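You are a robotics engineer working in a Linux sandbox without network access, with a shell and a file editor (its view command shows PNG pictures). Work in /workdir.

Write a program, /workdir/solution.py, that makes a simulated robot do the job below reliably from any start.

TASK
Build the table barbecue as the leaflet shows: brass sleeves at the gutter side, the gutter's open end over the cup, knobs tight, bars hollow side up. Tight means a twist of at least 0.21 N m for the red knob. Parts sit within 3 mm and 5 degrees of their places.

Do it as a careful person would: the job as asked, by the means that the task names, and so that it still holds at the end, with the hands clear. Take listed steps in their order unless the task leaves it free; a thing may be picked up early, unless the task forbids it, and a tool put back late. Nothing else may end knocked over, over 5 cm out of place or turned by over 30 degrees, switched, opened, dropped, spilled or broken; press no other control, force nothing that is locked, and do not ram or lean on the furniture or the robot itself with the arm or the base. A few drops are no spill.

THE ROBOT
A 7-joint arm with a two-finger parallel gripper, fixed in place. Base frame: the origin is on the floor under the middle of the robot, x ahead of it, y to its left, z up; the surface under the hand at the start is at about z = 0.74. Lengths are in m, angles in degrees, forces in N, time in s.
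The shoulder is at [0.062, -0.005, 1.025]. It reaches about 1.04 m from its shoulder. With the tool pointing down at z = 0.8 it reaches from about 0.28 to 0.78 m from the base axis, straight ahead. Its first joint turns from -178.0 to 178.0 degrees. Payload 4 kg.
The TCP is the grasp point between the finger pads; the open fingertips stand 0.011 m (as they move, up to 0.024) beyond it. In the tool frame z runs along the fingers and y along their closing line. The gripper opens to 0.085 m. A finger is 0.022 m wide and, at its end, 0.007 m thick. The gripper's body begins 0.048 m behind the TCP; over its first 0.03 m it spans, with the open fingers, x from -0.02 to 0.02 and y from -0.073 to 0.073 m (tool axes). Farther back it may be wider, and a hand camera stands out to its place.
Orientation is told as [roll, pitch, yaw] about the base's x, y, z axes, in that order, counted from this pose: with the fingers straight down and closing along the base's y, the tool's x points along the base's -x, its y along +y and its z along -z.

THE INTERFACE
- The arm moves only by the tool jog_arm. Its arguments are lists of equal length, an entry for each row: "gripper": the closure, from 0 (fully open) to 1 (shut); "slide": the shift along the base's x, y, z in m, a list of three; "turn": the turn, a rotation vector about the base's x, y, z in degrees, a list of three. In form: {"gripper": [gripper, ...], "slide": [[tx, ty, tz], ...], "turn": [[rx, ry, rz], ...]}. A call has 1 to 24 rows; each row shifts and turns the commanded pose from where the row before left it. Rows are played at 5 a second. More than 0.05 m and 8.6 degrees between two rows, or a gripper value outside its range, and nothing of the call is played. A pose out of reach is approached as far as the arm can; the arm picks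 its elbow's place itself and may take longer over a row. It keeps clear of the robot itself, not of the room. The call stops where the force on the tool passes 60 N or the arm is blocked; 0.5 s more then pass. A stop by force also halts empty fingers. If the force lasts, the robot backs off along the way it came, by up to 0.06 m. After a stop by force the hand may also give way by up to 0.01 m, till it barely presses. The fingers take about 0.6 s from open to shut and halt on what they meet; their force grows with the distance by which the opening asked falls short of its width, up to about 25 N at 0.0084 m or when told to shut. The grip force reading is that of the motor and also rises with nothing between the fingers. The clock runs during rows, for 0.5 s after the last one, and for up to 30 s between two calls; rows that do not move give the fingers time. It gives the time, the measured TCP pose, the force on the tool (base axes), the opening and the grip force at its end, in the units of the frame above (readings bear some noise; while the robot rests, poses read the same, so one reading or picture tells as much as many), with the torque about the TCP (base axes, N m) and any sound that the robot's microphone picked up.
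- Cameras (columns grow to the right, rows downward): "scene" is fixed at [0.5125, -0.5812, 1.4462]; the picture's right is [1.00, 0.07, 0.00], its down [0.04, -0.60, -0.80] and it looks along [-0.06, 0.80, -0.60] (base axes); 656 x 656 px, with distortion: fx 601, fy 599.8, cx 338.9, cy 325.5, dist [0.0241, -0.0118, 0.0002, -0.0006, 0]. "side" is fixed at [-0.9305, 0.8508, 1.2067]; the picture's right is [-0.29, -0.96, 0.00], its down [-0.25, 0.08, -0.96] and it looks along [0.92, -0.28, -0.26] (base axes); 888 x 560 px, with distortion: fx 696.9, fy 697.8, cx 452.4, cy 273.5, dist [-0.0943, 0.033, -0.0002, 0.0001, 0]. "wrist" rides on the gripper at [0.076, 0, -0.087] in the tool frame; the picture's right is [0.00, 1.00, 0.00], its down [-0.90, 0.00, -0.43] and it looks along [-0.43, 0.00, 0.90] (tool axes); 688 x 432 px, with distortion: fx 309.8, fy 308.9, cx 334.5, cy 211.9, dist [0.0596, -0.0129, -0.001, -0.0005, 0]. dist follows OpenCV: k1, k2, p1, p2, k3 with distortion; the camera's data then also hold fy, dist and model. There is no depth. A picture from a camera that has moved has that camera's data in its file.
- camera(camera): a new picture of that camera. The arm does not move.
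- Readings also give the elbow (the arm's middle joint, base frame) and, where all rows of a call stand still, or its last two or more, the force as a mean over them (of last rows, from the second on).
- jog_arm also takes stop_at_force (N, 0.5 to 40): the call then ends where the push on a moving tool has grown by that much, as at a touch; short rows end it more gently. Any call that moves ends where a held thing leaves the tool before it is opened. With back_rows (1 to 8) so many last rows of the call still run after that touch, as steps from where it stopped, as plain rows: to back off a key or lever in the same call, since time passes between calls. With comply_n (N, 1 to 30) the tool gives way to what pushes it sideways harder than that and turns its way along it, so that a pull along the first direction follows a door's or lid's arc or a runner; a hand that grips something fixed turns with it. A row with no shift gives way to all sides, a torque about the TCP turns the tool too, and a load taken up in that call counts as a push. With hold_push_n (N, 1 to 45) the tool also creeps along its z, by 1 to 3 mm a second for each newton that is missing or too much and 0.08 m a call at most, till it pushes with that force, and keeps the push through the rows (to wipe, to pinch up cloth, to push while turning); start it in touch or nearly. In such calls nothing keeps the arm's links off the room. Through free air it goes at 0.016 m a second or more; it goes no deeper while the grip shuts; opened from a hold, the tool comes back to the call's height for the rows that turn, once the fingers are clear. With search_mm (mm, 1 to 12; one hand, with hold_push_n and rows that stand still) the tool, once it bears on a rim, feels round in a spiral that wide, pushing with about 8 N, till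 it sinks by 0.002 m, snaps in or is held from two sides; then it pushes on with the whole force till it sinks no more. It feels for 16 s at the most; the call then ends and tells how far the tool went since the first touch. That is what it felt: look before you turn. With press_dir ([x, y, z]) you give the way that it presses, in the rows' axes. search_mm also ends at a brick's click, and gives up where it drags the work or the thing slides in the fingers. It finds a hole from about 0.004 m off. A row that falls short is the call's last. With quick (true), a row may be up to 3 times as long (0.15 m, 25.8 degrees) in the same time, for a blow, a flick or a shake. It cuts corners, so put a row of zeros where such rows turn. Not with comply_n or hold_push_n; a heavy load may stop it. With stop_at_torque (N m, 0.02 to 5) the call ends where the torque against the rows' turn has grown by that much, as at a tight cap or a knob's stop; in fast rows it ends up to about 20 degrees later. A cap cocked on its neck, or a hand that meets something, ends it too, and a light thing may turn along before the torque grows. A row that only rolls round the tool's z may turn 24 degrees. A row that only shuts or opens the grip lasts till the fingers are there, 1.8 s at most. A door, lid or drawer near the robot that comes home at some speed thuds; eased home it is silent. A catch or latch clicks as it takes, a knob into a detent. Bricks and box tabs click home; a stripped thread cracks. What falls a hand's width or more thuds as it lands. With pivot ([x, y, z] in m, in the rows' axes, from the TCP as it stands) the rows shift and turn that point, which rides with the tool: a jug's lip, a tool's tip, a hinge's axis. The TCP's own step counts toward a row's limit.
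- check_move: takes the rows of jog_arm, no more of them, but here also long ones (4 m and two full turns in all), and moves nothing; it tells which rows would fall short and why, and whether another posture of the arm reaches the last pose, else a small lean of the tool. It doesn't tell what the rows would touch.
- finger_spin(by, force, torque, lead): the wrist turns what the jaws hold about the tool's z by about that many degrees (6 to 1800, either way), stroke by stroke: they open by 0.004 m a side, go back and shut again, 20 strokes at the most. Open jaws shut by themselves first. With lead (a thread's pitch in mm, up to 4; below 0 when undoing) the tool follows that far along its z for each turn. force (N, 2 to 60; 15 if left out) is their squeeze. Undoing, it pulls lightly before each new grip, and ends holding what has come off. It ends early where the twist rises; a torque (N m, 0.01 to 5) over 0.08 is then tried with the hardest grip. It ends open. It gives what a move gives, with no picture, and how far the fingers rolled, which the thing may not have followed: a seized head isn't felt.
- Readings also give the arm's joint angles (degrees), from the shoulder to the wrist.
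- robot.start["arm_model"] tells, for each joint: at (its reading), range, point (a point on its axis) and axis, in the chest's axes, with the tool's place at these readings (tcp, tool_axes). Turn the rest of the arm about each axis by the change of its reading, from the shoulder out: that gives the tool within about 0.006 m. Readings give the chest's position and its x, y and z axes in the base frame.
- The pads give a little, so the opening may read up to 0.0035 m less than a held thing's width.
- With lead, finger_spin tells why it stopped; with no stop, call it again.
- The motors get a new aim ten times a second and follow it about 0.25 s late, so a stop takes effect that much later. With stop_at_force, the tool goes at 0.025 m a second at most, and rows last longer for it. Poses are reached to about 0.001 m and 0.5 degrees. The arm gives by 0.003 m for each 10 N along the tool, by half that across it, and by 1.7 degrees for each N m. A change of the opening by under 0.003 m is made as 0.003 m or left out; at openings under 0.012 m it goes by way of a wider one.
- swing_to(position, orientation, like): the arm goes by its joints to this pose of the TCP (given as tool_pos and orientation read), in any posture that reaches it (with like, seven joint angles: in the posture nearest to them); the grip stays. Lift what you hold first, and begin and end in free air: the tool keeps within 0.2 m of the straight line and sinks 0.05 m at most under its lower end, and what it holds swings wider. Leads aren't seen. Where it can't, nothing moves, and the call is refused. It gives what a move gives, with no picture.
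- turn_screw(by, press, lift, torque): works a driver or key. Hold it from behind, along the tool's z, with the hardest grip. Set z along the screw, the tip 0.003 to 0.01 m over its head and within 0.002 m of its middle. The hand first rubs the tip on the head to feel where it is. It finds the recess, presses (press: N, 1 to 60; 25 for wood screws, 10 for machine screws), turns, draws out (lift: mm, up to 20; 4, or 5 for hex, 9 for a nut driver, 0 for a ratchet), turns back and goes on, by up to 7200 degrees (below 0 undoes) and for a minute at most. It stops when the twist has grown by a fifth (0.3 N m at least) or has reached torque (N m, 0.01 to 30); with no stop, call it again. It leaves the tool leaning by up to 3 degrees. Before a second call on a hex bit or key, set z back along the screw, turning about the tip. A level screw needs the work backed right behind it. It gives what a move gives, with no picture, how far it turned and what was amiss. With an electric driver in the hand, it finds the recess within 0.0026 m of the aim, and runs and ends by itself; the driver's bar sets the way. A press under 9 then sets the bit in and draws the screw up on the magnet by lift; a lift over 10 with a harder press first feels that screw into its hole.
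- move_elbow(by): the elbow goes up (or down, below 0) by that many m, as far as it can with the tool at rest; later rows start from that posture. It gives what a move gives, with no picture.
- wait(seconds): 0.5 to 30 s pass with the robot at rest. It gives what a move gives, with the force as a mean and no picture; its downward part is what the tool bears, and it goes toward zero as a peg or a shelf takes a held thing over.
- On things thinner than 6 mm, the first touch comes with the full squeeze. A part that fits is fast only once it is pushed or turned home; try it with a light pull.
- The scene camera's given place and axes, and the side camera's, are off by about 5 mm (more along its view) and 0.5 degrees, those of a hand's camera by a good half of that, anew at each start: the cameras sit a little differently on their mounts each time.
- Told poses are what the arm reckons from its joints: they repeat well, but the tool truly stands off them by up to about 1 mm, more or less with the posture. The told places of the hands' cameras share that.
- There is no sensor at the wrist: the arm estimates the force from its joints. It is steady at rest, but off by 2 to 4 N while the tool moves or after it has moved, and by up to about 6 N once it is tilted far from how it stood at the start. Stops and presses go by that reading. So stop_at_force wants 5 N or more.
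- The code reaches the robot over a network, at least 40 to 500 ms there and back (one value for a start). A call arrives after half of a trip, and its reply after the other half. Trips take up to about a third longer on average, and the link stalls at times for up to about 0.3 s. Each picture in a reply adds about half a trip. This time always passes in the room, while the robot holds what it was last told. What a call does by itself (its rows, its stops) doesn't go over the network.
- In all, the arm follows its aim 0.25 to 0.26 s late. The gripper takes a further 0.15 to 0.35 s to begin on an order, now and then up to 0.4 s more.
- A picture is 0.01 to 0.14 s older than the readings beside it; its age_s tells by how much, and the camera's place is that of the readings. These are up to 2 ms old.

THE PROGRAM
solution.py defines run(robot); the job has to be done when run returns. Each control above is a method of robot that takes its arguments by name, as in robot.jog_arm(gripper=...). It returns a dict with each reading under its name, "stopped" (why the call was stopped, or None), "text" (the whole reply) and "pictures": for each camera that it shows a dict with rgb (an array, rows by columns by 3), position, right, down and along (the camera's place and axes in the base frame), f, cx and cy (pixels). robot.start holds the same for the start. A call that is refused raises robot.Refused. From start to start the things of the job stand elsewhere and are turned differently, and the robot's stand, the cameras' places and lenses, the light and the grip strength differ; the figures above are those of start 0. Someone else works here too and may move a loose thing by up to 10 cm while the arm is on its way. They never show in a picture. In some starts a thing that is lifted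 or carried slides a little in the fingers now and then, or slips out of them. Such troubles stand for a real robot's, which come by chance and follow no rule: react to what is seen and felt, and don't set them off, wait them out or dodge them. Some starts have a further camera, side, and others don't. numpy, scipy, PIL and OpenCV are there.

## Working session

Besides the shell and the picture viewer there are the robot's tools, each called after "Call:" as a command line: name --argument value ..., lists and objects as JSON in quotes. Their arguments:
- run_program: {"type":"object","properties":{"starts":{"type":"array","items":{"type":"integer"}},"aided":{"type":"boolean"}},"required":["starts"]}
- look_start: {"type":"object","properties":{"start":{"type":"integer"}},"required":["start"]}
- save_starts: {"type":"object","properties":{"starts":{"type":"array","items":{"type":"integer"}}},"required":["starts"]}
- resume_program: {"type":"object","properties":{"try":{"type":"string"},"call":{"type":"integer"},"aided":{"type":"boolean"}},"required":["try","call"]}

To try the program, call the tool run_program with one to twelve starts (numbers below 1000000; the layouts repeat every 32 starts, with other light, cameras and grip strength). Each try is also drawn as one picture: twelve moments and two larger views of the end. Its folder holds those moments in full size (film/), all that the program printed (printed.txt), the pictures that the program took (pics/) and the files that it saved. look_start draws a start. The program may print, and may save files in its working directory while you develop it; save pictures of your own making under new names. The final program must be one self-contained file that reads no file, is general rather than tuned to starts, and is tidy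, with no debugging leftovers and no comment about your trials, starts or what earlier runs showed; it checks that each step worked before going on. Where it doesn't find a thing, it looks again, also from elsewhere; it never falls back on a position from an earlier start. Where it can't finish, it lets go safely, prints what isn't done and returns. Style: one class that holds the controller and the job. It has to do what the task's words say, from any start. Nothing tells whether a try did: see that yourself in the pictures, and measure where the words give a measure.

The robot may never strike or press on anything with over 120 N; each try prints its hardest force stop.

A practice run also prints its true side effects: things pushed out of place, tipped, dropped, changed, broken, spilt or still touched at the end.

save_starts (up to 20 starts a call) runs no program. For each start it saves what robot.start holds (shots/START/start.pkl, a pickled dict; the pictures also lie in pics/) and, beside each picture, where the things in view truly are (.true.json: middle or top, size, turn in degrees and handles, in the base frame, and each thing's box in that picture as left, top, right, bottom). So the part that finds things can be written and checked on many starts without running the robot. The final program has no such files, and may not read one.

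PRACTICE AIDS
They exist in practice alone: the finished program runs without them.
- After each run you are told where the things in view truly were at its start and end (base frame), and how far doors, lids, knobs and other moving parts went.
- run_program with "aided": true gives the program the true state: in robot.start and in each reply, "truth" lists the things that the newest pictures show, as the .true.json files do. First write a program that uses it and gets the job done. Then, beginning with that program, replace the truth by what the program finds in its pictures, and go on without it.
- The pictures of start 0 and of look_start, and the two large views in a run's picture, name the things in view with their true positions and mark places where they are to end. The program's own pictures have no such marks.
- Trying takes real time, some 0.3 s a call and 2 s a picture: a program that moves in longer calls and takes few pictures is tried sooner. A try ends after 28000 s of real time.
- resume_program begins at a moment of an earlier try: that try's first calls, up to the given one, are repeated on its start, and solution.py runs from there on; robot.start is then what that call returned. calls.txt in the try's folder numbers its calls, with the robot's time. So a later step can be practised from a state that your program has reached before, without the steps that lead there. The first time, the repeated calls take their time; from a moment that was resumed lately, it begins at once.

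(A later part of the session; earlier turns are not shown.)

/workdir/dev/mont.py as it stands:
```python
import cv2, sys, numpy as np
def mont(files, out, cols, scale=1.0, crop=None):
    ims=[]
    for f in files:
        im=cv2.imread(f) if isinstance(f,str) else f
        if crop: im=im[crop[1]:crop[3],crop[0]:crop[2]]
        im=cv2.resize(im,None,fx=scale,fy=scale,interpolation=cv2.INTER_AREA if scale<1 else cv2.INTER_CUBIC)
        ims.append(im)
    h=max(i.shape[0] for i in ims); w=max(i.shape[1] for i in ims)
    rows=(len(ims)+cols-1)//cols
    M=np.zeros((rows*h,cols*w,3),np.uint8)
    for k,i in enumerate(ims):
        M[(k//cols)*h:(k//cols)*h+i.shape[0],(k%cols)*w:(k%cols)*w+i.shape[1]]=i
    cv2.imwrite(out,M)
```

View /workdir/runs/003_start5/pics/000_scene.png

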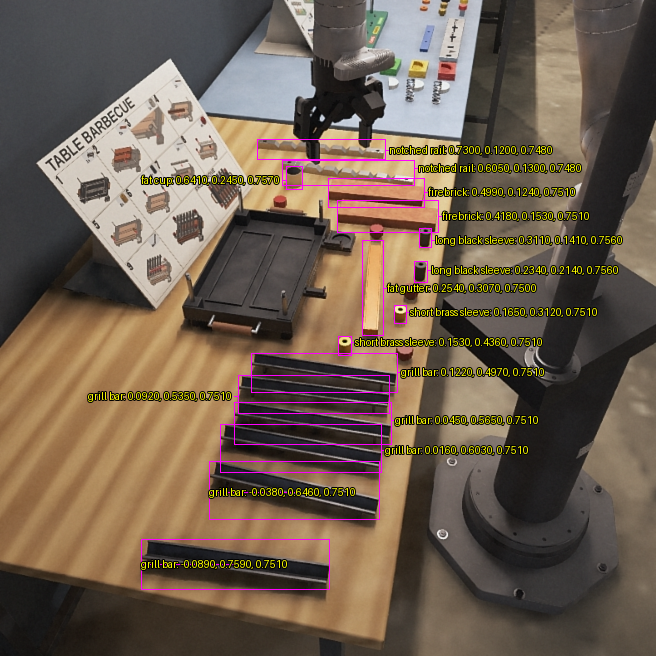

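View /workdir/runs/003_start5/pics/000_wrist.png

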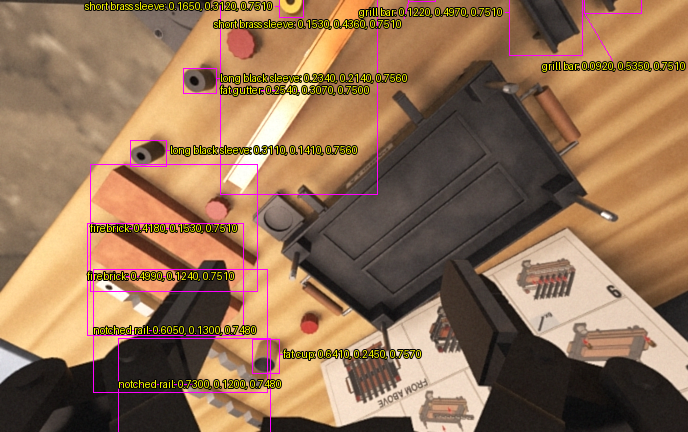

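```bash
cd /workdir; cat > dev/geo.py <<'E'
import numpy as np, cv2, json, pickle, glob
from scipy.spatial.transform import Rotation as Rot
def load(path):
    d=json.load(open(path.replace('.png','.json')))
    for k in ('position','right','down','along','dist'): d[k]=np.array(d[k],float)
    d['rgb']=cv2.imread(path)[:,:,::-1].copy()
    return d
def K(c): return np.array([[c['f'],0,c['cx']],[0,c['fy'],c['cy']],[0,0,1.]])
def axes(c):
    M=np.array([c['right'],c['down'],c['along']]); u,_,v=np.linalg.svd(M); return u@v
def proj(c,P):
    P=np.asarray(P,float); q=(P-c['position'])@axes(c).T
    x=q[...,0]/q[...,2]; y=q[...,1]/q[...,2]; k1,k2,p1,p2,k3=c['dist']; r=x*x+y*y
    s=1+r*(k1+r*(k2+r*k3))
    return np.stack([c['f']*(x*s+2*p1*x*y+p2*(r+2*x*x))+c['cx'],c['fy']*(y*s+p1*(r+2*y*y)+2*p2*x*y)+c['cy']],-1)
def ray(c,uv):
    uv=np.asarray(uv,float).reshape(-1,1,2)
    n=cv2.undistortPoints(uv,K(c),c['dist']).reshape(-1,2)
    d=np.c_[n,np.ones(len(n))]@axes(c)
    return d/np.linalg.norm(d,axis=1,keepdims=True)
def hit(c,uv,z):
    d=ray(c,uv); return c['position']+d*((z-c['position'][2])/d[:,2])[:,None]
def tri(cs,uvs):
    A=np.zeros((3,3)); b=np.zeros(3)
    for c,uv in zip(cs,uvs):
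        d=ray(c,uv)[0]; M=np.eye(3)-np.outer(d,d); A+=M; b+=M@c['position']
    p=np.linalg.solve(A,b)
    return p,[np.round(proj(c,p)-uv,1) for c,uv in zip(cs,uvs)]
E
python3 - <<'E'
import sys; sys.path.insert(0,'dev')
from geo import *
c=load('shots/0/pics/000_scene.png')
for n,p in dict(fl=(591,508),bl=(705,468),br=(885,562),fr=(772,625)).items():
    print(n,hit(c,np.array(p)/2,0.78))
print(hit(c,np.array([(1000,625),(727,470)])/2,0.74))
print(hit(c,np.array([(468,618),(551,682),(605,752),(900,672)])/2,0.755))
print(hit(c,np.array([(207,470),(1015,1168),(650,333)])/2,0.74))
E
```

```text
fl [[0.33375025 0.55677028 0.78      ]]
bl [[0.45330681 0.65752587 0.78      ]]
br [[0.64804157 0.46998222 0.78      ]]
fr [[0.53395266 0.35064192 0.78      ]]
[[0.76385017 0.42331494 0.74      ]
 [0.47686958 0.72875967 0.74      ]]
[[0.23360654 0.37547699 0.755     ]
 [0.33180203 0.27992049 0.755     ]
 [0.39340351 0.18703892 0.755     ]
 [0.65487656 0.31873057 0.755     ]]
[[-0.15446925  0.68083617  0.74      ]
 [ 0.69129716 -0.16131916  0.74      ]
 [ 0.34366224  1.15054884  0.74      ]]
```

```bash
cd /workdir; cat > dev/arm0.py <<'E'
import numpy as np, json
from scipy.spatial.transform import Rotation as Rot
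R0=np.diag([-1.,1,-1])
class Arm:
    def __init__(s,robot):
        s.r=robot; s.st=robot.start; s.g=0.0
    @property
    def p(s): return np.array(s.st['tool_pos'])
    @property
    def R(s): return Rot.from_euler('xyz',s.st['orientation'],degrees=True)
    def go(s,p,R,g=None,step=0.04,ang=8,**kw):
        if g is not None: s.g=g
        d=np.array(p)-s.p; rv=(R*s.R.inv()).as_rotvec(degrees=True)
        n=int(max(1,np.ceil(np.linalg.norm(d)/step),np.ceil(np.linalg.norm(rv)/ang)))
        k=n
        while k>0:
            m=min(k,24); k-=m
            s.st=s.r.jog_arm(gripper=[s.g]*m,slide=[(d/n).tolist()]*m,turn=[(rv/n).tolist()]*m,**kw)
            if s.st['stopped']: print('stopped',s.st['stopped']); break
        return s.st
    def pic(s,c='wrist'):
        r=s.r.camera(camera=c); return r['pictures'][c]
def E(yaw,pitch=0,roll=0):
    return Rot.from_euler('z',yaw,degrees=True)*Rot.from_euler('y',pitch,degrees=True)*Rot.from_euler('x',roll,degrees=True)
E
cat dev/arm0.py > solution.py; cat >> solution.py <<'E'
def run(robot):
    a=Arm(robot)
    c=np.array([0.492,0.509,0]); f=np.array([.707,.707,0]); l=np.array([-.707,.707,0]); z=np.array([0,0,1.])
    L=np.array([0.62,0.576,0])
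    def at(p,R):
        r=a.go(p,R); print(np.round(p,3),r['text'],list(r['pictures'])); a.pic()
    at(c-0.1*f+1.05*z,E(45))
    at(L-0.12*f+1.0*z,E(45,-30))
    at(L-0.06*f+0.1*l+0.98*z,E(45,-30))
    at(L-0.06*f-0.1*l+0.98*z,E(45,-30))
    at(L-0.08*f-0.1*l+0.9*z,E(45,-30))
    at(L-0.08*f+0.1*l+0.9*z,E(45,-30))
    at(c+0.95*z,E(45,25))
    at(c-0.08*f+0.9*z,E(45,0))
    at(c-0.12*f-0.12*l+0.85*z,E(45,0))
    at(c-0.12*f+0.0*l+0.85*z,E(45,0))
    at(c-0.12*f+0.12*l+0.87*z,E(45,0))
    at(c-0.2*f+0.12*l+0.85*z,E(45,-20))
    at(c-0.2*f+0.0*l+0.85*z,E(45,-20))
    at(c-0.2*f-0.12*l+0.85*z,E(45,-20))
    print([x for x in dir(robot) if not x.startswith('_')])
E
```

```text
(no output)
```

Call:
run_program --starts '[0]' --aided true

```text
start 0: the program ran to its end; ended at 36 s after 28 calls; force stops 0; side effects: none; picture: runs/004_start0/film.png
truly, at the start (base frame, m): firebrick middle [0.531, 0.184, 0.751], turned 42.0 degrees; firebrick middle [0.628, 0.124, 0.751], turned 54.0 degrees; fat cup middle [0.767, 0.257, 0.757], turned 20.0 degrees; fat gutter middle [0.304, 0.382, 0.75], turned -45.0 degrees; notched rail middle [0.773, 0.02, 0.748], turned -125.0 degrees; short brass sleeve middle [0.165, 0.404, 0.751], turned 41.0 degrees; short brass sleeve middle [0.267, 0.338, 0.751], turned 5.0 degrees; notched rail middle [0.716, 0.076, 0.748], turned 42.0 degrees; long black sleeve middle [0.288, 0.25, 0.756], turned -8.0 degrees; long black sleeve middle [0.447, 0.29, 0.756], turned -81.0 degrees; grill bar middle [0.216, 0.524, 0.751], turned -45.0 degrees; grill bar middle [0.198, 0.569, 0.751], turned -46.0 degrees; grill bar middle [0.167, 0.61, 0.751], turned -48.0 degrees; grill bar middle [0.119, 0.638, 0.751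], turned -43.0 degrees; grill bar middle [0.103, 0.719, 0.751], turned -53.0 degrees; grill bar middle [0.041, 0.784, 0.751], turned 134.0 degrees
truly, at the end (base frame, m): firebrick middle [0.531, 0.184, 0.751], turned 42.0 degrees; firebrick middle [0.628, 0.124, 0.751], turned 54.0 degrees; fat cup middle [0.767, 0.257, 0.757], turned 20.0 degrees; fat gutter middle [0.304, 0.382, 0.75], turned -45.0 degrees; notched rail middle [0.773, 0.02, 0.748], turned -125.0 degrees; short brass sleeve middle [0.165, 0.404, 0.751], turned 41.0 degrees; short brass sleeve middle [0.267, 0.338, 0.751], turned 5.0 degrees; notched rail middle [0.716, 0.076, 0.748], turned 42.0 degrees; long black sleeve middle [0.288, 0.25, 0.756], turned -8.0 degrees; long black sleeve middle [0.447, 0.29, 0.756], turned -81.0 degrees; grill bar middle [0.216, 0.524, 0.751], turned -45.0 degrees; grill bar middle [0.198, 0.569, 0.751], turned -46.0 degrees; grill bar middle [0.167, 0.61, 0.751], turned -48.0 degrees; grill bar middle [0.119, 0.638, 0.751], turned -43.0 degrees; grill bar middle [0.103, 0.719, 0.751], turned -53.0 degrees; grill bar middle [0.041, 0.784, 0.751], turned 134.0 degrees
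0, 61.7, 165.1]
elbow: [0.359, 0.0958, 1.3051]
joints allow a turn about the tool's z of: [360.0, -30.0]
chest position: [-0.0001, -0.0001, 1.0248]
chest axes: [[1.0, 0.0, 0.0], [0.0, 1.0, 0.0], [0.0, 0.0, 1.0]] []
[0.407 0.424 0.85 ] time: 25.8
tool_pos: [0.4075, 0.4243, 0.8502]
orientation: [-0.3, 0.1, 45.0]
force: [-1.9, 0.9, 0.0]
ft_torque: [-0.07, -0.51, 0.05]
gripper_width: 0.0852
gripper_force: 0.0
joint angles: [31.8, 48.4, -35.6, 79.5, 29.9, 61.7, 152.4]
elbow: [0.329, 0.1591, 1.3071]
joints allow a turn about the tool's z of: [360.0, -40.0]
chest position: [-0.0001, -0.0001, 1.0248]
chest axes: [[1.0, 0.0, 0.0], [0.0, 1.0, 0.0], [0.0, 0.0, 1.0]] []
[0.322 0.509 0.87 ] time: 28.2
tool_pos: [0.3215, 0.5089, 0.8707]
orientation: [0.4, 0.1, 45.0]
force: [-0.9, -0.2, -0.3]
ft_torque: [0.17, -0.35, -0.07]
gripper_width: 0.0852
gripper_force: 0.1
joint angles: [44.8, 49.6, -36.0, 72.4, 28.7, 66.8, 142.8]
elbow: [0.2901, 0.2189, 1.3]
joints allow a turn about the tool's z of: [360.0, -50.0]
chest position: [-0.0001, -0.0001, 1.0248]
chest axes: [[1.0, 0.0001, 0.0], [-0.0001, 1.0, 0.0], [0.0, 0.0, 1.0]] []
[0.266 0.452 0.85 ] time: 30.6
tool_pos: [0.2658, 0.4525, 0.8497]
orientation: [-0.1, -19.9, 45.1]
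force: [0.1, 1.5, -1.9]
ft_torque: [0.11, -0.32, -0.03]
gripper_width: 0.0852
gripper_force: 0.1
joint angles: [53.0, 32.5, -24.9, 112.0, 50.9, 29.0, 109.3]
elbow: [0.2, 0.175, 1.381]
joints allow a turn about the tool's z of: [360.0, -80.0]
chest position: [-0.0001, -0.0001, 1.0248]
chest axes: [[1.0, 0.0, 0.0], [0.0, 1.0, 0.0], [0.0, 0.0, 1.0]] []
[0.351 0.368 0.85 ] time: 32.7
tool_pos: [0.3509, 0.3674, 0.85]
orientation: [0.0, -19.9, 45.2]
force: [-0.3, 2.4, -0.4]
ft_torque: [-0.13, -0.27, -0.07]
gripper_width: 0.0852
gripper_force: 0.1
joint angles: [32.6, 29.8, -28.0, 118.6, 51.0, 21.8, 124.3]
elbow: [0.237, 0.1061, 1.391]
joints allow a turn about the tool's z of: [360.0, -70.0]
chest position: [-0.0001, -0.0001, 1.0248]
chest axes: [[1.0, 0.0, 0.0], [0.0, 1.0, 0.0], [0.0, 0.0, 1.0]] []
[0.435 0.283 0.85 ] time: 34.8
tool_pos: [0.4355, 0.2829, 0.8495]
orientation: [0.2, -20.3, 44.9]
force: [-0.2, 0.4, -1.0]
ft_torque: [0.39, -0.5, -0.1]
gripper_width: 0.0852
gripper_force: 0.0
joint angles: [8.1, 32.1, -36.2, 118.4, 48.8, 20.4, 144.3]
elbow: [0.279, 0.024, 1.383]
joints allow a turn about the tool's z of: [360.0, -50.0]
chest position: [-0.0001, -0.0001, 1.0248]
chest axes: [[1.0, 0.0, 0.0], [0.0, 1.0, 0.0], [0.0, 0.0, 1.0]] []
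['Refused', 'start']
```

```bash
cd /workdir; ls runs/004_start0 runs/004_start0/pics; head -30 runs/004_start0/printed.txt; head -5 runs/004_start0/calls.txt; python3 -c "
import sys,glob; sys.path.insert(0,'dev')
from mont import *
fs=sorted(glob.glob('runs/004_start0/pics/*wrist.png'))
import cv2
ims=[cv2.rotate(cv2.imread(f),cv2.ROTATE_180) for f in fs]
print(fs)
mont(ims[-14:-8],'v/a.png',2,1.4)
mont(ims[-8:],'v/b.png',2,1.3)
"
```

```text
runs/004_start0:
calls.txt
film
film.png
pics
printed.txt
solution.py

runs/004_start0/pics:
000_scene.json
000_scene.png
000_side.json
000_side.png
000_wrist.json
000_wrist.png
002_wrist.json
002_wrist.png
004_wrist.json
004_wrist.png
007_wrist.json
007_wrist.png
009_wrist.json
009_wrist.png
012_wrist.json
012_wrist.png
014_wrist.json
014_wrist.png
017_wrist.json
017_wrist.png
019_wrist.json
019_wrist.png
022_wrist.json
022_wrist.png
024_wrist.json
024_wrist.png
026_wrist.json
026_wrist.png
029_wrist.json
029_wrist.png
031_wrist.json
031_wrist.png
033_wrist.json
033_wrist.png
[0.421 0.438 1.05 ] time: 2.0
tool_pos: [0.4214, 0.4386, 1.0494]
orientation: [0.0, 0.3, 45.1]
force: [-2.3, 0.1, 0.2]
ft_torque: [0.15, -0.61, -0.07]
gripper_width: 0.0852
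gripper_force: 0.0
joint angles: [36.8, 40.9, -33.3, 51.8, 21.0, 92.4, 162.7]
elbow: [0.2821, 0.158, 1.3452]
joints allow a turn about the tool's z of: [360.0, -20.0]
chest position: [-0.0001, -0.0001, 1.0248]
chest axes: [[1.0, 0.0, 0.0], [0.0, 1.0, 0.0], [0.0, 0.0, 1.0]] []
[0.535 0.491 1.   ] time: 4.4
tool_pos: [0.5352, 0.4905, 1.0]
orientation: [0.0, -30.3, 44.9]
force: [-0.6, 0.4, -0.1]
ft_torque: [0.05, -0.26, 0.03]
gripper_width: 0.0852
gripper_force: 0.1
joint angles: [20.0, 42.8, -51.0, 75.5, 49.5, 50.1, 146.6]
elbow: [0.328, 0.089, 1.337]
joints allow a turn about the tool's z of: [360.0, -30.0]
chest position: [-0.0001, -0.0001, 1.0248]
chest axes: [[1.0, 0.0, 0.0], [0.0, 1.0, 0.0], [0.0, 0.0, 1.0]] []
[0.507 0.604 0.98 ] time: 7.2
tool_pos: [0.5077, 0.604, 0.9803]
orientation: [0.1, -30.2, 44.9]
force: [-0.2, 1.2, -0.5]
ft_torque: [0.2, -0.41, -0.04]
gripper_width: 0.0852
1 2.0 s jog_arm
2 2.4 s camera
3 4.4 s jog_arm
4 4.8 s camera
5 7.2 s jog_arm
['runs/004_start0/pics/000_wrist.png', 'runs/004_start0/pics/002_wrist.png', 'runs/004_start0/pics/004_wrist.png', 'runs/004_start0/pics/007_wrist.png', 'runs/004_start0/pics/009_wrist.png', 'runs/004_start0/pics/012_wrist.png', 'runs/004_start0/pics/014_wrist.png', 'runs/004_start0/pics/017_wrist.png', 'runs/004_start0/pics/019_wrist.png', 'runs/004_start0/pics/022_wrist.png', 'runs/004_start0/pics/024_wrist.png', 'runs/004_start0/pics/026_wrist.png', 'runs/004_start0/pics/029_wrist.png', 'runs/004_start0/pics/031_wrist.png', 'runs/004_start0/pics/033_wrist.png']
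```

View /workdir/v/a.png

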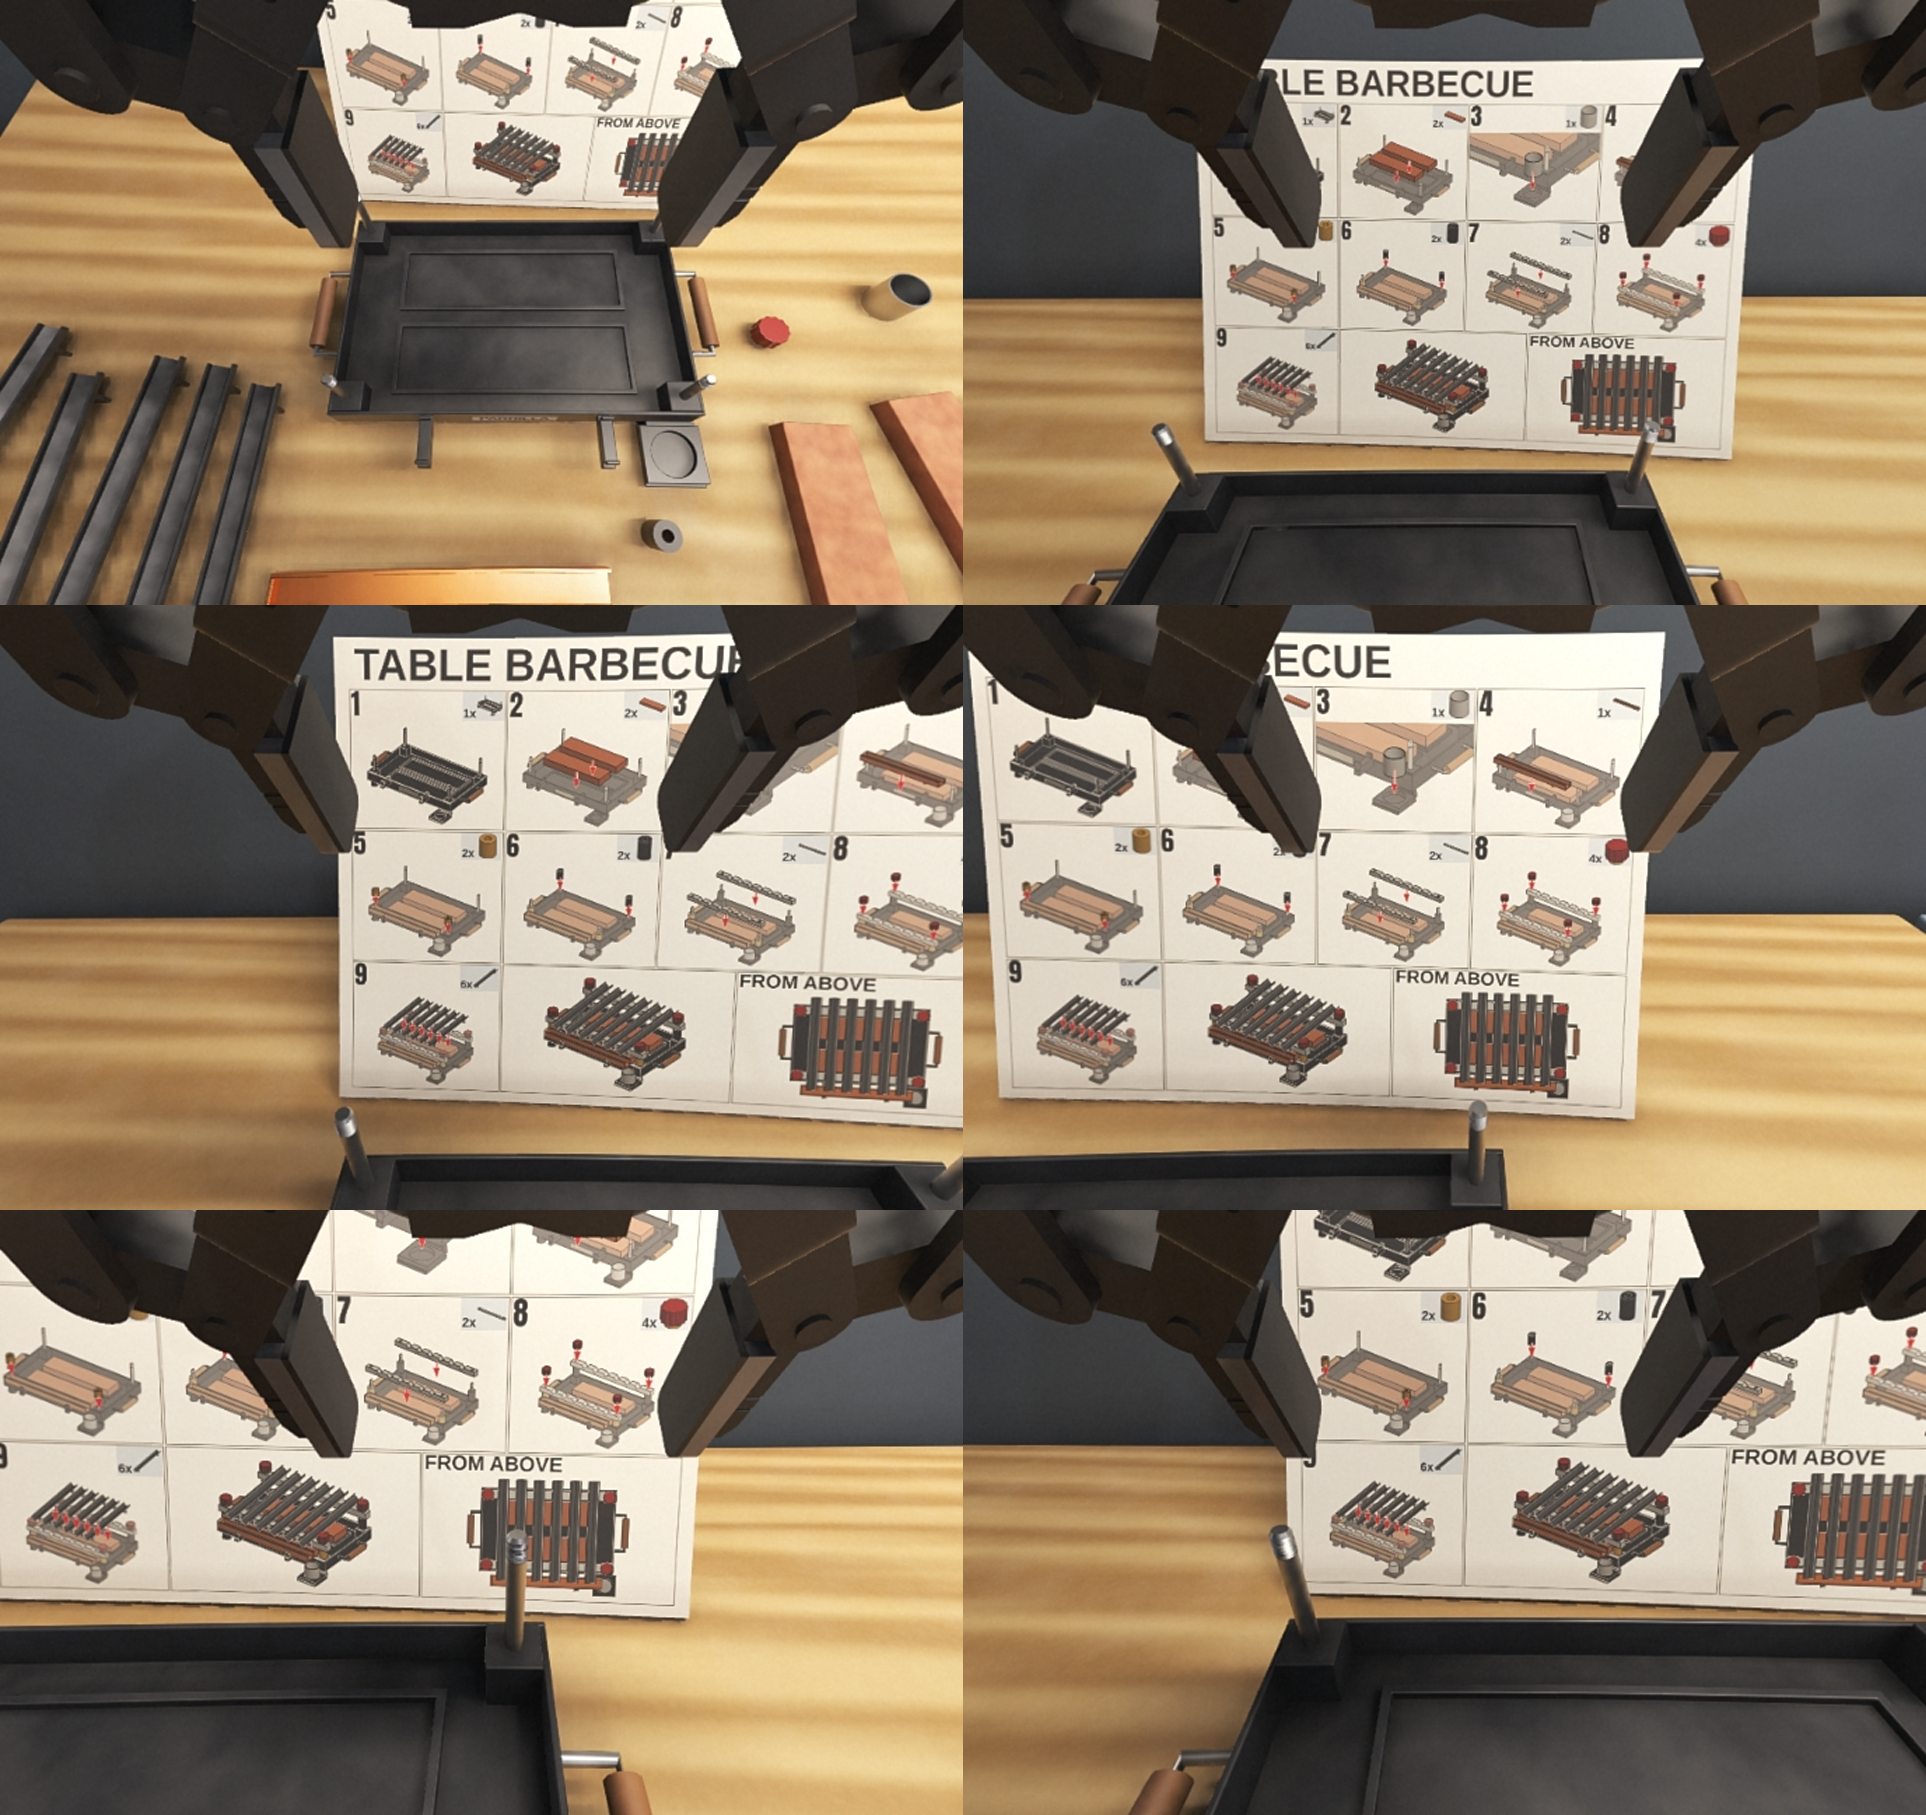

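View /workdir/v/b.png

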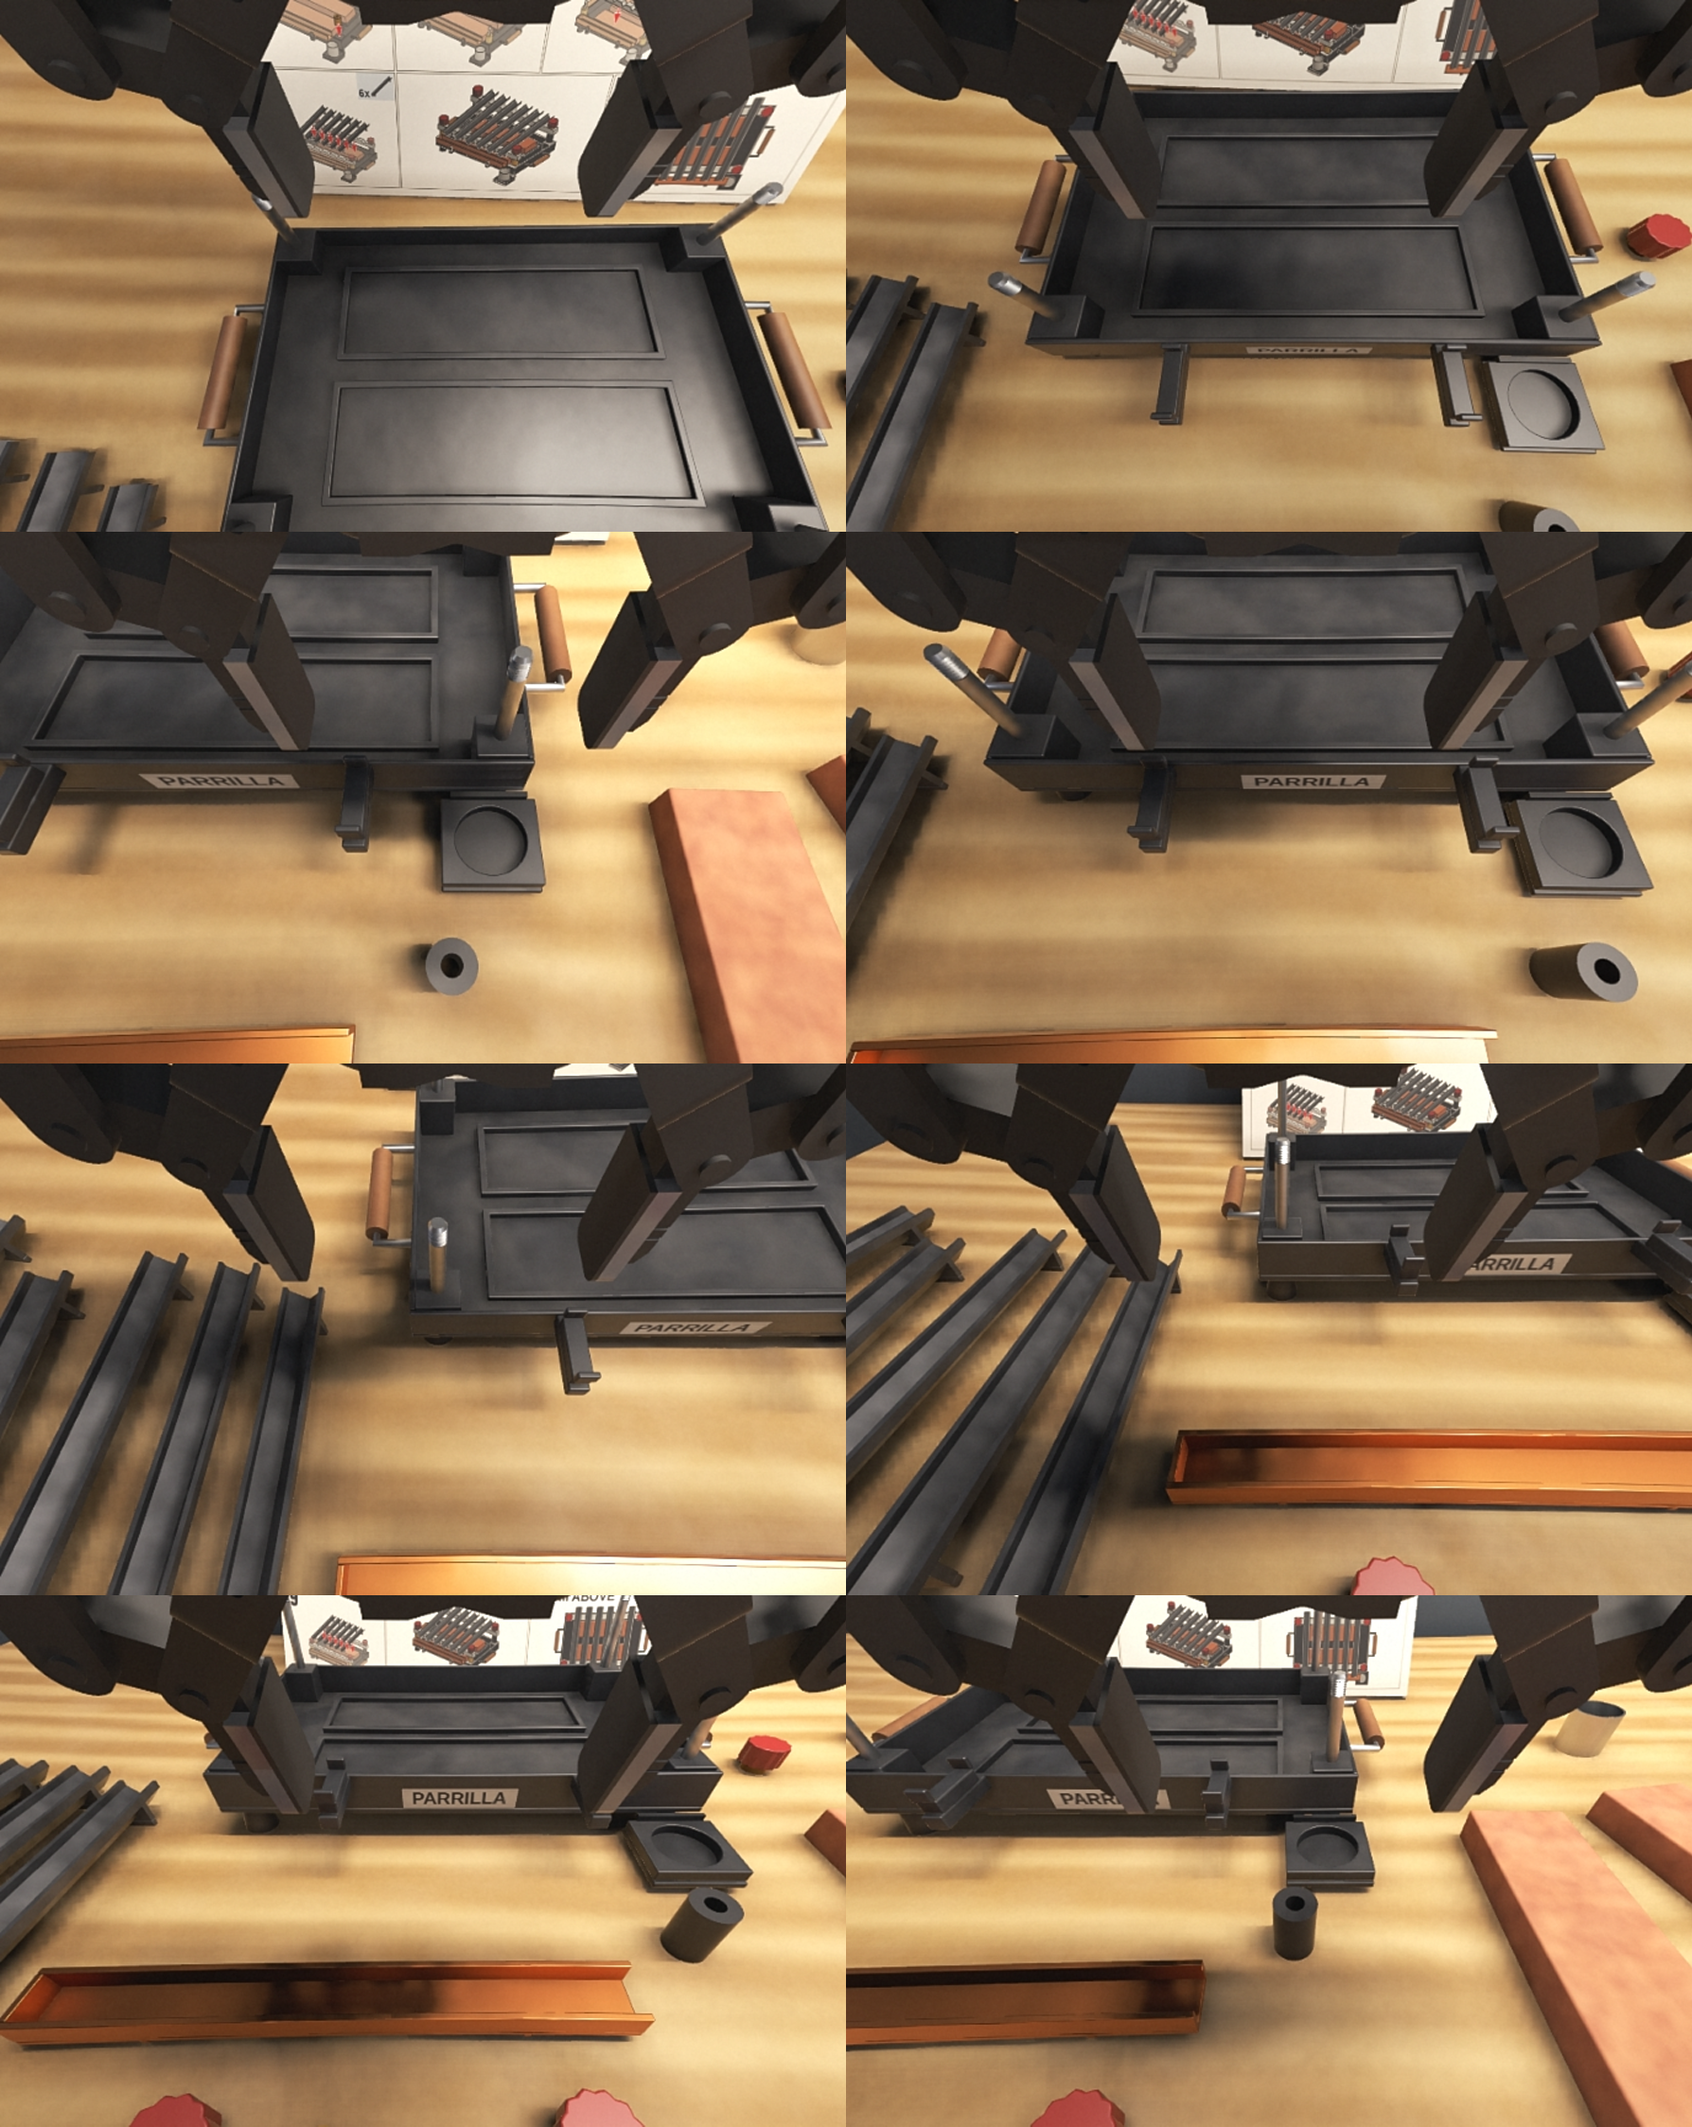

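View /workdir/runs/004_start0/film.png

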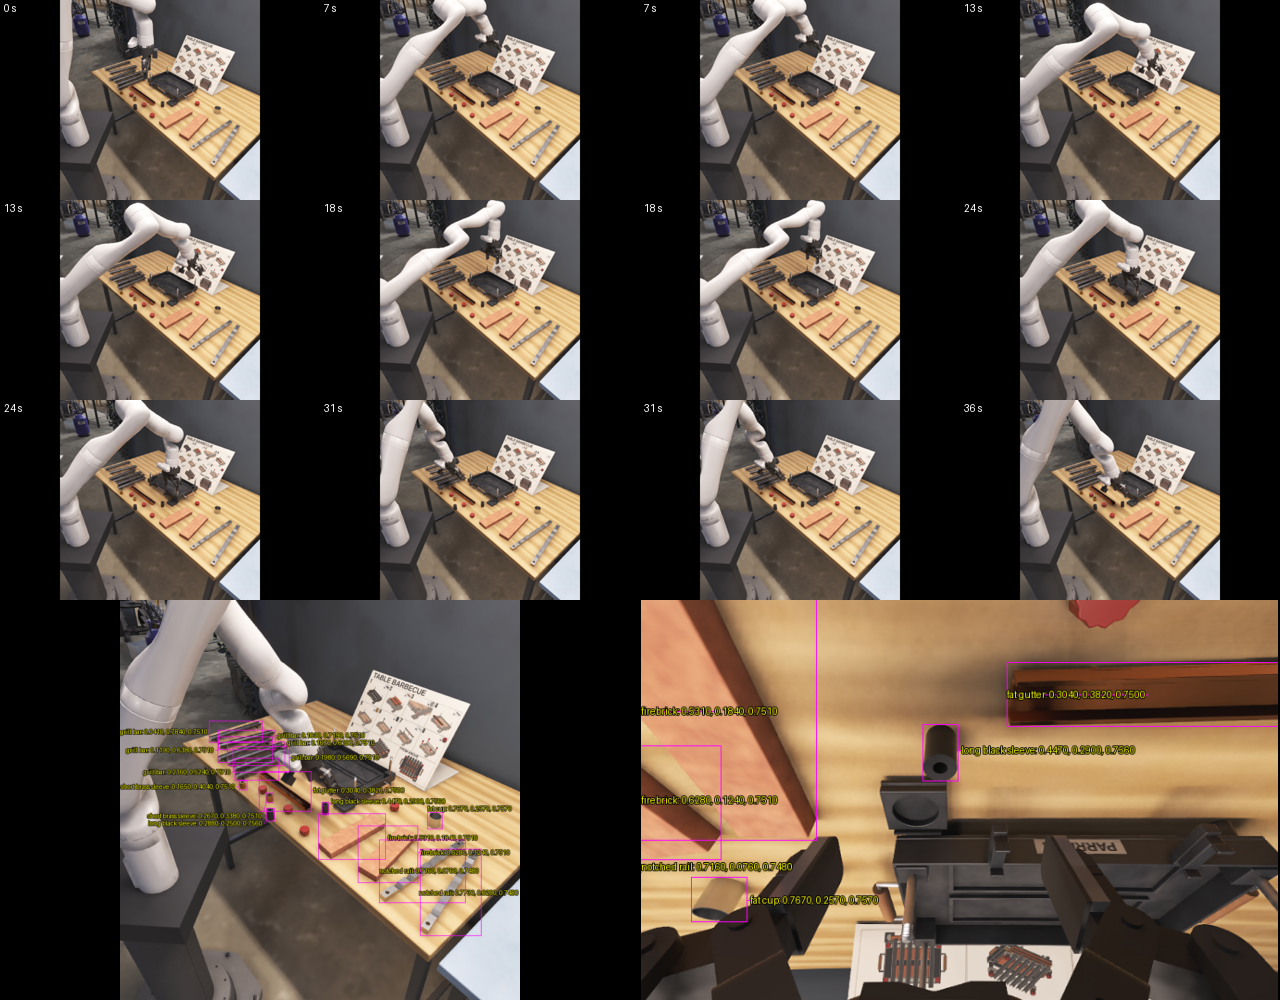

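```bash
cd /workdir; ls runs/004_start0/film; python3 -c "
import cv2,glob
print([cv2.imread(f).shape for f in glob.glob('runs/004_start0/film/*.png')][:3])"
```

```text
00_0s.png
01_7s.png
02_7s.png
03_13s.png
04_13s.png
05_18s.png
06_18s.png
07_24s.png
08_24s.png
09_31s.png
10_31s.png
11_36s.png
[(400, 640, 3), (400, 640, 3), (400, 640, 3)]
```

```bash
cd /workdir; python3 - <<'E'
import sys; sys.path.insert(0,'dev')
from geo import *
P=lambda n: load(f'runs/004_start0/pics/{n:03d}_wrist.png')
def m(x,y,s=1.4): return np.array([687-((x+.5)/s-.5),431-((y+.5)/s-.5)])
sc=load('shots/0/pics/000_scene.png')
BL,e=tri([P(4),P(7),P(9)],[m(242,440),m(340,490),m(37,491)]);print(BL,e)
BR,e=tri([P(4),P(9),P(12)],[m(768,460),m(671,513),m(689,407)]);print(BR,e)
TL,e=tri([P(7),sc],[m(334,32),np.array([831,229])/2]);print(TL,e)
TR,e=tri([P(9),sc],[m(702,27),np.array([1150,342])/2]);print(TR,e)
print(np.linalg.norm(BR-BL),np.linalg.norm(TL-BL),np.linalg.norm(TR-BR))
n=np.cross(BR-BL,TL-BL);print(n/np.linalg.norm(n))
import collections
for s in range(32):
    th=json.load(open(f'shots/{s}/pics/000_scene.true.json'))['things']
    print(s,[(n[:4],[int(t['yaw']) for t in th if t['name']==n]) for n in ('fat gutter','firebrick','notched rail','grill bar')])
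E
```

```text
[0.48223373 0.72870241 0.74191609] [array([-0.2,  0.2]), array([ 0.2, -0.4]), array([-0.1,  0.2])]
[0.76510885 0.41804262 0.74332816] [array([0.1, 0.7]), array([-0.1, -0.4]), array([ 0. , -0.5])]
[0.58599874 0.81939485 1.00412842] [array([0.9, 1.2]), array([0.2, 0.4])]
[0.87194024 0.51743338 1.00303853] [array([-0.1, -0.6]), array([-0. , -0.3])]
0.4201545393687851 0.29622221753708494 0.2978941885977446
[-0.65558244 -0.59483433  0.4651707 ]
0 [('fat ', [-45]), ('fire', [42, 54]), ('notc', [-125, 42]), ('gril', [-45, -46, -48, -43, -53, 134])]
1 [('fat ', [-45]), ('fire', [47, 44]), ('notc', [45, 13]), ('gril', [-44, -43, -44, -41, -45, -51])]
2 [('fat ', [-39]), ('fire', [46, 46]), ('notc', [44, 57]), ('gril', [-48, -41, -44, -46, -55, 116])]
3 [('fat ', [-48]), ('fire', [43, 43]), ('notc', [45, 47]), ('gril', [-45, -47, -45, -46, -39, -57])]
4 [('fat ', [-45]), ('fire', [42, 45]), ('notc', [44, 47]), ('gril', [138, -46, -47, -47, -44, -27])]
5 [('fat ', [-38]), ('fire', [47, 46]), ('notc', [-138, -132]), ('gril', [-44, -42, -44, -46, -48, -42])]
6 [('fat ', [135]), ('fire', [41, 49]), ('notc', [45, 47]), ('gril', [-47, -46, -47, -50, 148, -50])]
7 [('fat ', [-48]), ('fire', [44, 46]), ('notc', [44, 24]), ('gril', [-47, -46, -45, -46, -42, 153])]
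8 [('fat ', [-41]), ('fire', [44, 46]), ('notc', [45, -137]), ('gril', [-46, -42, -44, -46, -43, -58])]
9 [('fat ', [-95]), ('fire', [-4, 4]), ('notc', [-158, 4]), ('gril', [-88, -91, -89, -90, -89, 101])]
10 [('fat ', [-47]), ('fire', [38, 46]), ('notc', [45, -159]), ('gril', [-44, -45, -49, -46, -55, -46])]
11 [('fat ', [-52]), ('fire', [44, 44]), ('notc', [54, 31]), ('gril', [-46, -43, -45, -43, -46, 140])]
12 [('fat ', [-41]), ('fire', [45, 52]), ('notc', [41, 52]), ('gril', [-44, -45, -46, -45, -44, -32])]
13 [('fat ', [-48]), ('fire', [44, 50]), ('notc', [44, 35]), ('gril', [-44, -49, -47, -46, -39, -49])]
14 [('fat ', [-41]), ('fire', [41, 43]), ('notc', [47, 50]), ('gril', [-45, -47, -46, -46, -44, -60])]
15 [('fat ', [-48]), ('fire', [41, 55]), ('notc', [-149, 46]), ('gril', [-41, -45, -44, -46, -47, 141])]
16 [('fat ', [-43]), ('fire', [45, 44]), ('notc', [54, -135]), ('gril', [-43, -44, -44, -46, -43, -40])]
17 [('fat ', [-40]), ('fire', [51, 48]), ('notc', [43, 72]), ('gril', [-43, -43, -44, -46, -45, -57])]
18 [('fat ', [-50]), ('fire', [42, 48]), ('notc', [-128, -149]), ('gril', [135, -45, -43, -46, -38, 114])]
19 [('fat ', [-47]), ('fire', [41, 47]), ('notc', [45, -154]), ('gril', [-44, -45, -46, -46, -47, -25])]
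20 [('fat ', [-45]), ('fire', [48, 49]), ('notc', [46, 58]), ('gril', [-44, -45, -47, -45, -44, 128])]
21 [('fat ', [-46]), ('fire', [43, 45]), ('notc', [48, -146]), ('gril', [-45, -46, 136, -42, -47, -24])]
22 [('fat ', [-42]), ('fire', [44, 48]), ('notc', [44, 36]), ('gril', [-44, -44, -44, -43, -44, -44])]
23 [('fat ', [-37]), ('fire', [44, 48]), ('notc', [49, 44]), ('gril', [-47, -44, -45, -42, -44, -55])]
24 [('fat ', [-38]), ('fire', [44, 49]), ('notc', [51, -136]), ('gril', [-46, -41, -44, -40, -43, -48])]
25 [('fat ', [-45]), ('fire', [47, 45]), ('notc', [-132, -122]), ('gril', [-44, -44, -43, -46, -49, -58])]
26 [('fat ', [-42]), ('fire', [44, 46]), ('notc', [43, 35]), ('gril', [-43, -47, -46, -43, -44, -44])]
27 [('fat ', [-47]), ('fire', [44, 47]), ('notc', [45, -87]), ('gril', [-44, -46, -41, -46, -43, 156])]
28 [('fat ', [-44]), ('fire', [45, 46]), ('notc', [47, -165]), ('gril', [-46, -46, -44, -47, -38, 137])]
29 [('fat ', [135]), ('fire', [46, 45]), ('notc', [-139, 37]), ('gril', [-45, -46, -42, -43, -42, -24])]
30 [('fat ', [-47]), ('fire', [-139, 63]), ('notc', [41, 46]), ('gril', [-44, -45, -48, -46, -44, 152])]
31 [('fat ', [-48]), ('fire', [45, 45]), ('notc', [41, -123]), ('gril', [-44, -46, -45, -46, -45, -56])]
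```

```bash
cd /workdir; cat dev/arm0.py > solution.py; cat >> solution.py <<'E'
def run(robot):
    a=Arm(robot)
    c=np.array([0.492,0.509,0]); f=np.array([.707,.707,0]); l=np.array([-.707,.707,0]); z=np.array([0,0,1.])
    BL=np.array([0.4822,0.7287,0.7419]);BR=np.array([0.7651,0.4180,0.7433]);TL=np.array([0.586,0.8194,1.0041])
    n=np.array([-0.6556,-0.5948,0.4652]); up=(TL-BL)/0.297
    k=[0]
    def at(p,R,tag=''):
        r=a.go(p,R); k[0]+=1; print(k[0],tag,np.round(p,3),r['tool_pos'],r['orientation'],r['joint angles']); a.pic()
    def cam(p,R,tag=''):
        at(p-R.apply(R0@np.array([0.076,0,-0.087])),R,tag)
    def look(t,d,yaw,pitch,tag=''):
        R=E(yaw,pitch); al=R.apply(R0@np.array([-0.3,0,0.954]))
        cam(np.array(t)-d*al,R,tag)
    at(c-0.1*f+1.05*z,E(42))
    at(c+1.0*z,E(42,-50))
    for u,v,N in ((0.83,0.16,5),(0.47,0.16,2),(0.14,0.16,2),(0.86,0.72,2)):
        t=BL+u*(BR-BL)+v*(TL-BL)
        for i in range(N):
            cam(t+0.125*n+(0.03+0.0013*i)*up+0.004*(i-1)*l,E(42,-50),'leaf')
    at(c-0.1*f+1.0*z,E(42))
    # bars
    b=np.array([0.103,0.719,0.75]); d=np.array([np.cos(np.radians(37)),np.sin(np.radians(37)),0])
    at(b+0.22*z,E(37),'bar')
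    look(b+0.1*d,0.16,37,10,'bar far end')
    look(b-0.1*d,0.16,37,10,'bar near end')
    look(b-0.1*d,0.19,37,-35,'bar near end on')
    b=np.array([0.216,0.524,0.75])
    at(b+0.2*z,E(0),'bar')
    at(b+0.2*z,E(-100),'bar')
    b=np.array([0.041,0.784,0.75])
    at(b+0.2*z-0.1*f,E(-45),'bar side')
    look(b-0.07*f,0.19,-45,-25,'bar side')
    look(b+0.04*f,0.19,-45,-25,'bar side')
    at(np.array([0.304,0.382,0.95]),E(-45),'gutter')
    look(np.array([0.304,0.382,0.75])-0.11*l,0.16,-45,10,'gutter')
    look(np.array([0.304,0.382,0.75])+0.11*l,0.16,-45,10,'gutter')
    look([0.332,0.28,0.75],0.15,-45,0,'knob')
    look([0.393,0.187,0.75],0.17,-45,-30,'knob')
    at(np.array([0.7,0.1,0.95]),E(-45),'rail')
    look([0.716-0.08,0.076-0.07,0.75],0.16,-48,15,'rail')
    look([0.716-0.08,0.076-0.07,0.75],0.18,-48,-25,'rail')
    look([0.716,0.076,0.75],0.18,-48,-25,'rail')
    at(np.array([0.74,0.257,0.9]),E(-10),'cup')
    look([0.767,0.257,0.76],0.17,-10,-20,'cup')
    at(c+0.97*z-0.05*f,E(-45),'base')
    at(c+0.9*z-0.12*f,E(-45),'base')
    at(c+0.9*z-0.12*f-0.12*l,E(-45),'base')
    at(c+0.97*z-0.05*f,E(-135),'base')
    at(c+0.89*z-0.12*f,E(-135),'base')
    at(c+0.97*z-0.05*f,E(-225),'base')
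    at(c+0.9*z-0.12*f,E(-225),'base')
    at(c+0.9*z-0.12*f-0.12*l,E(-225),'base')
E
```

```text
(no output)
```

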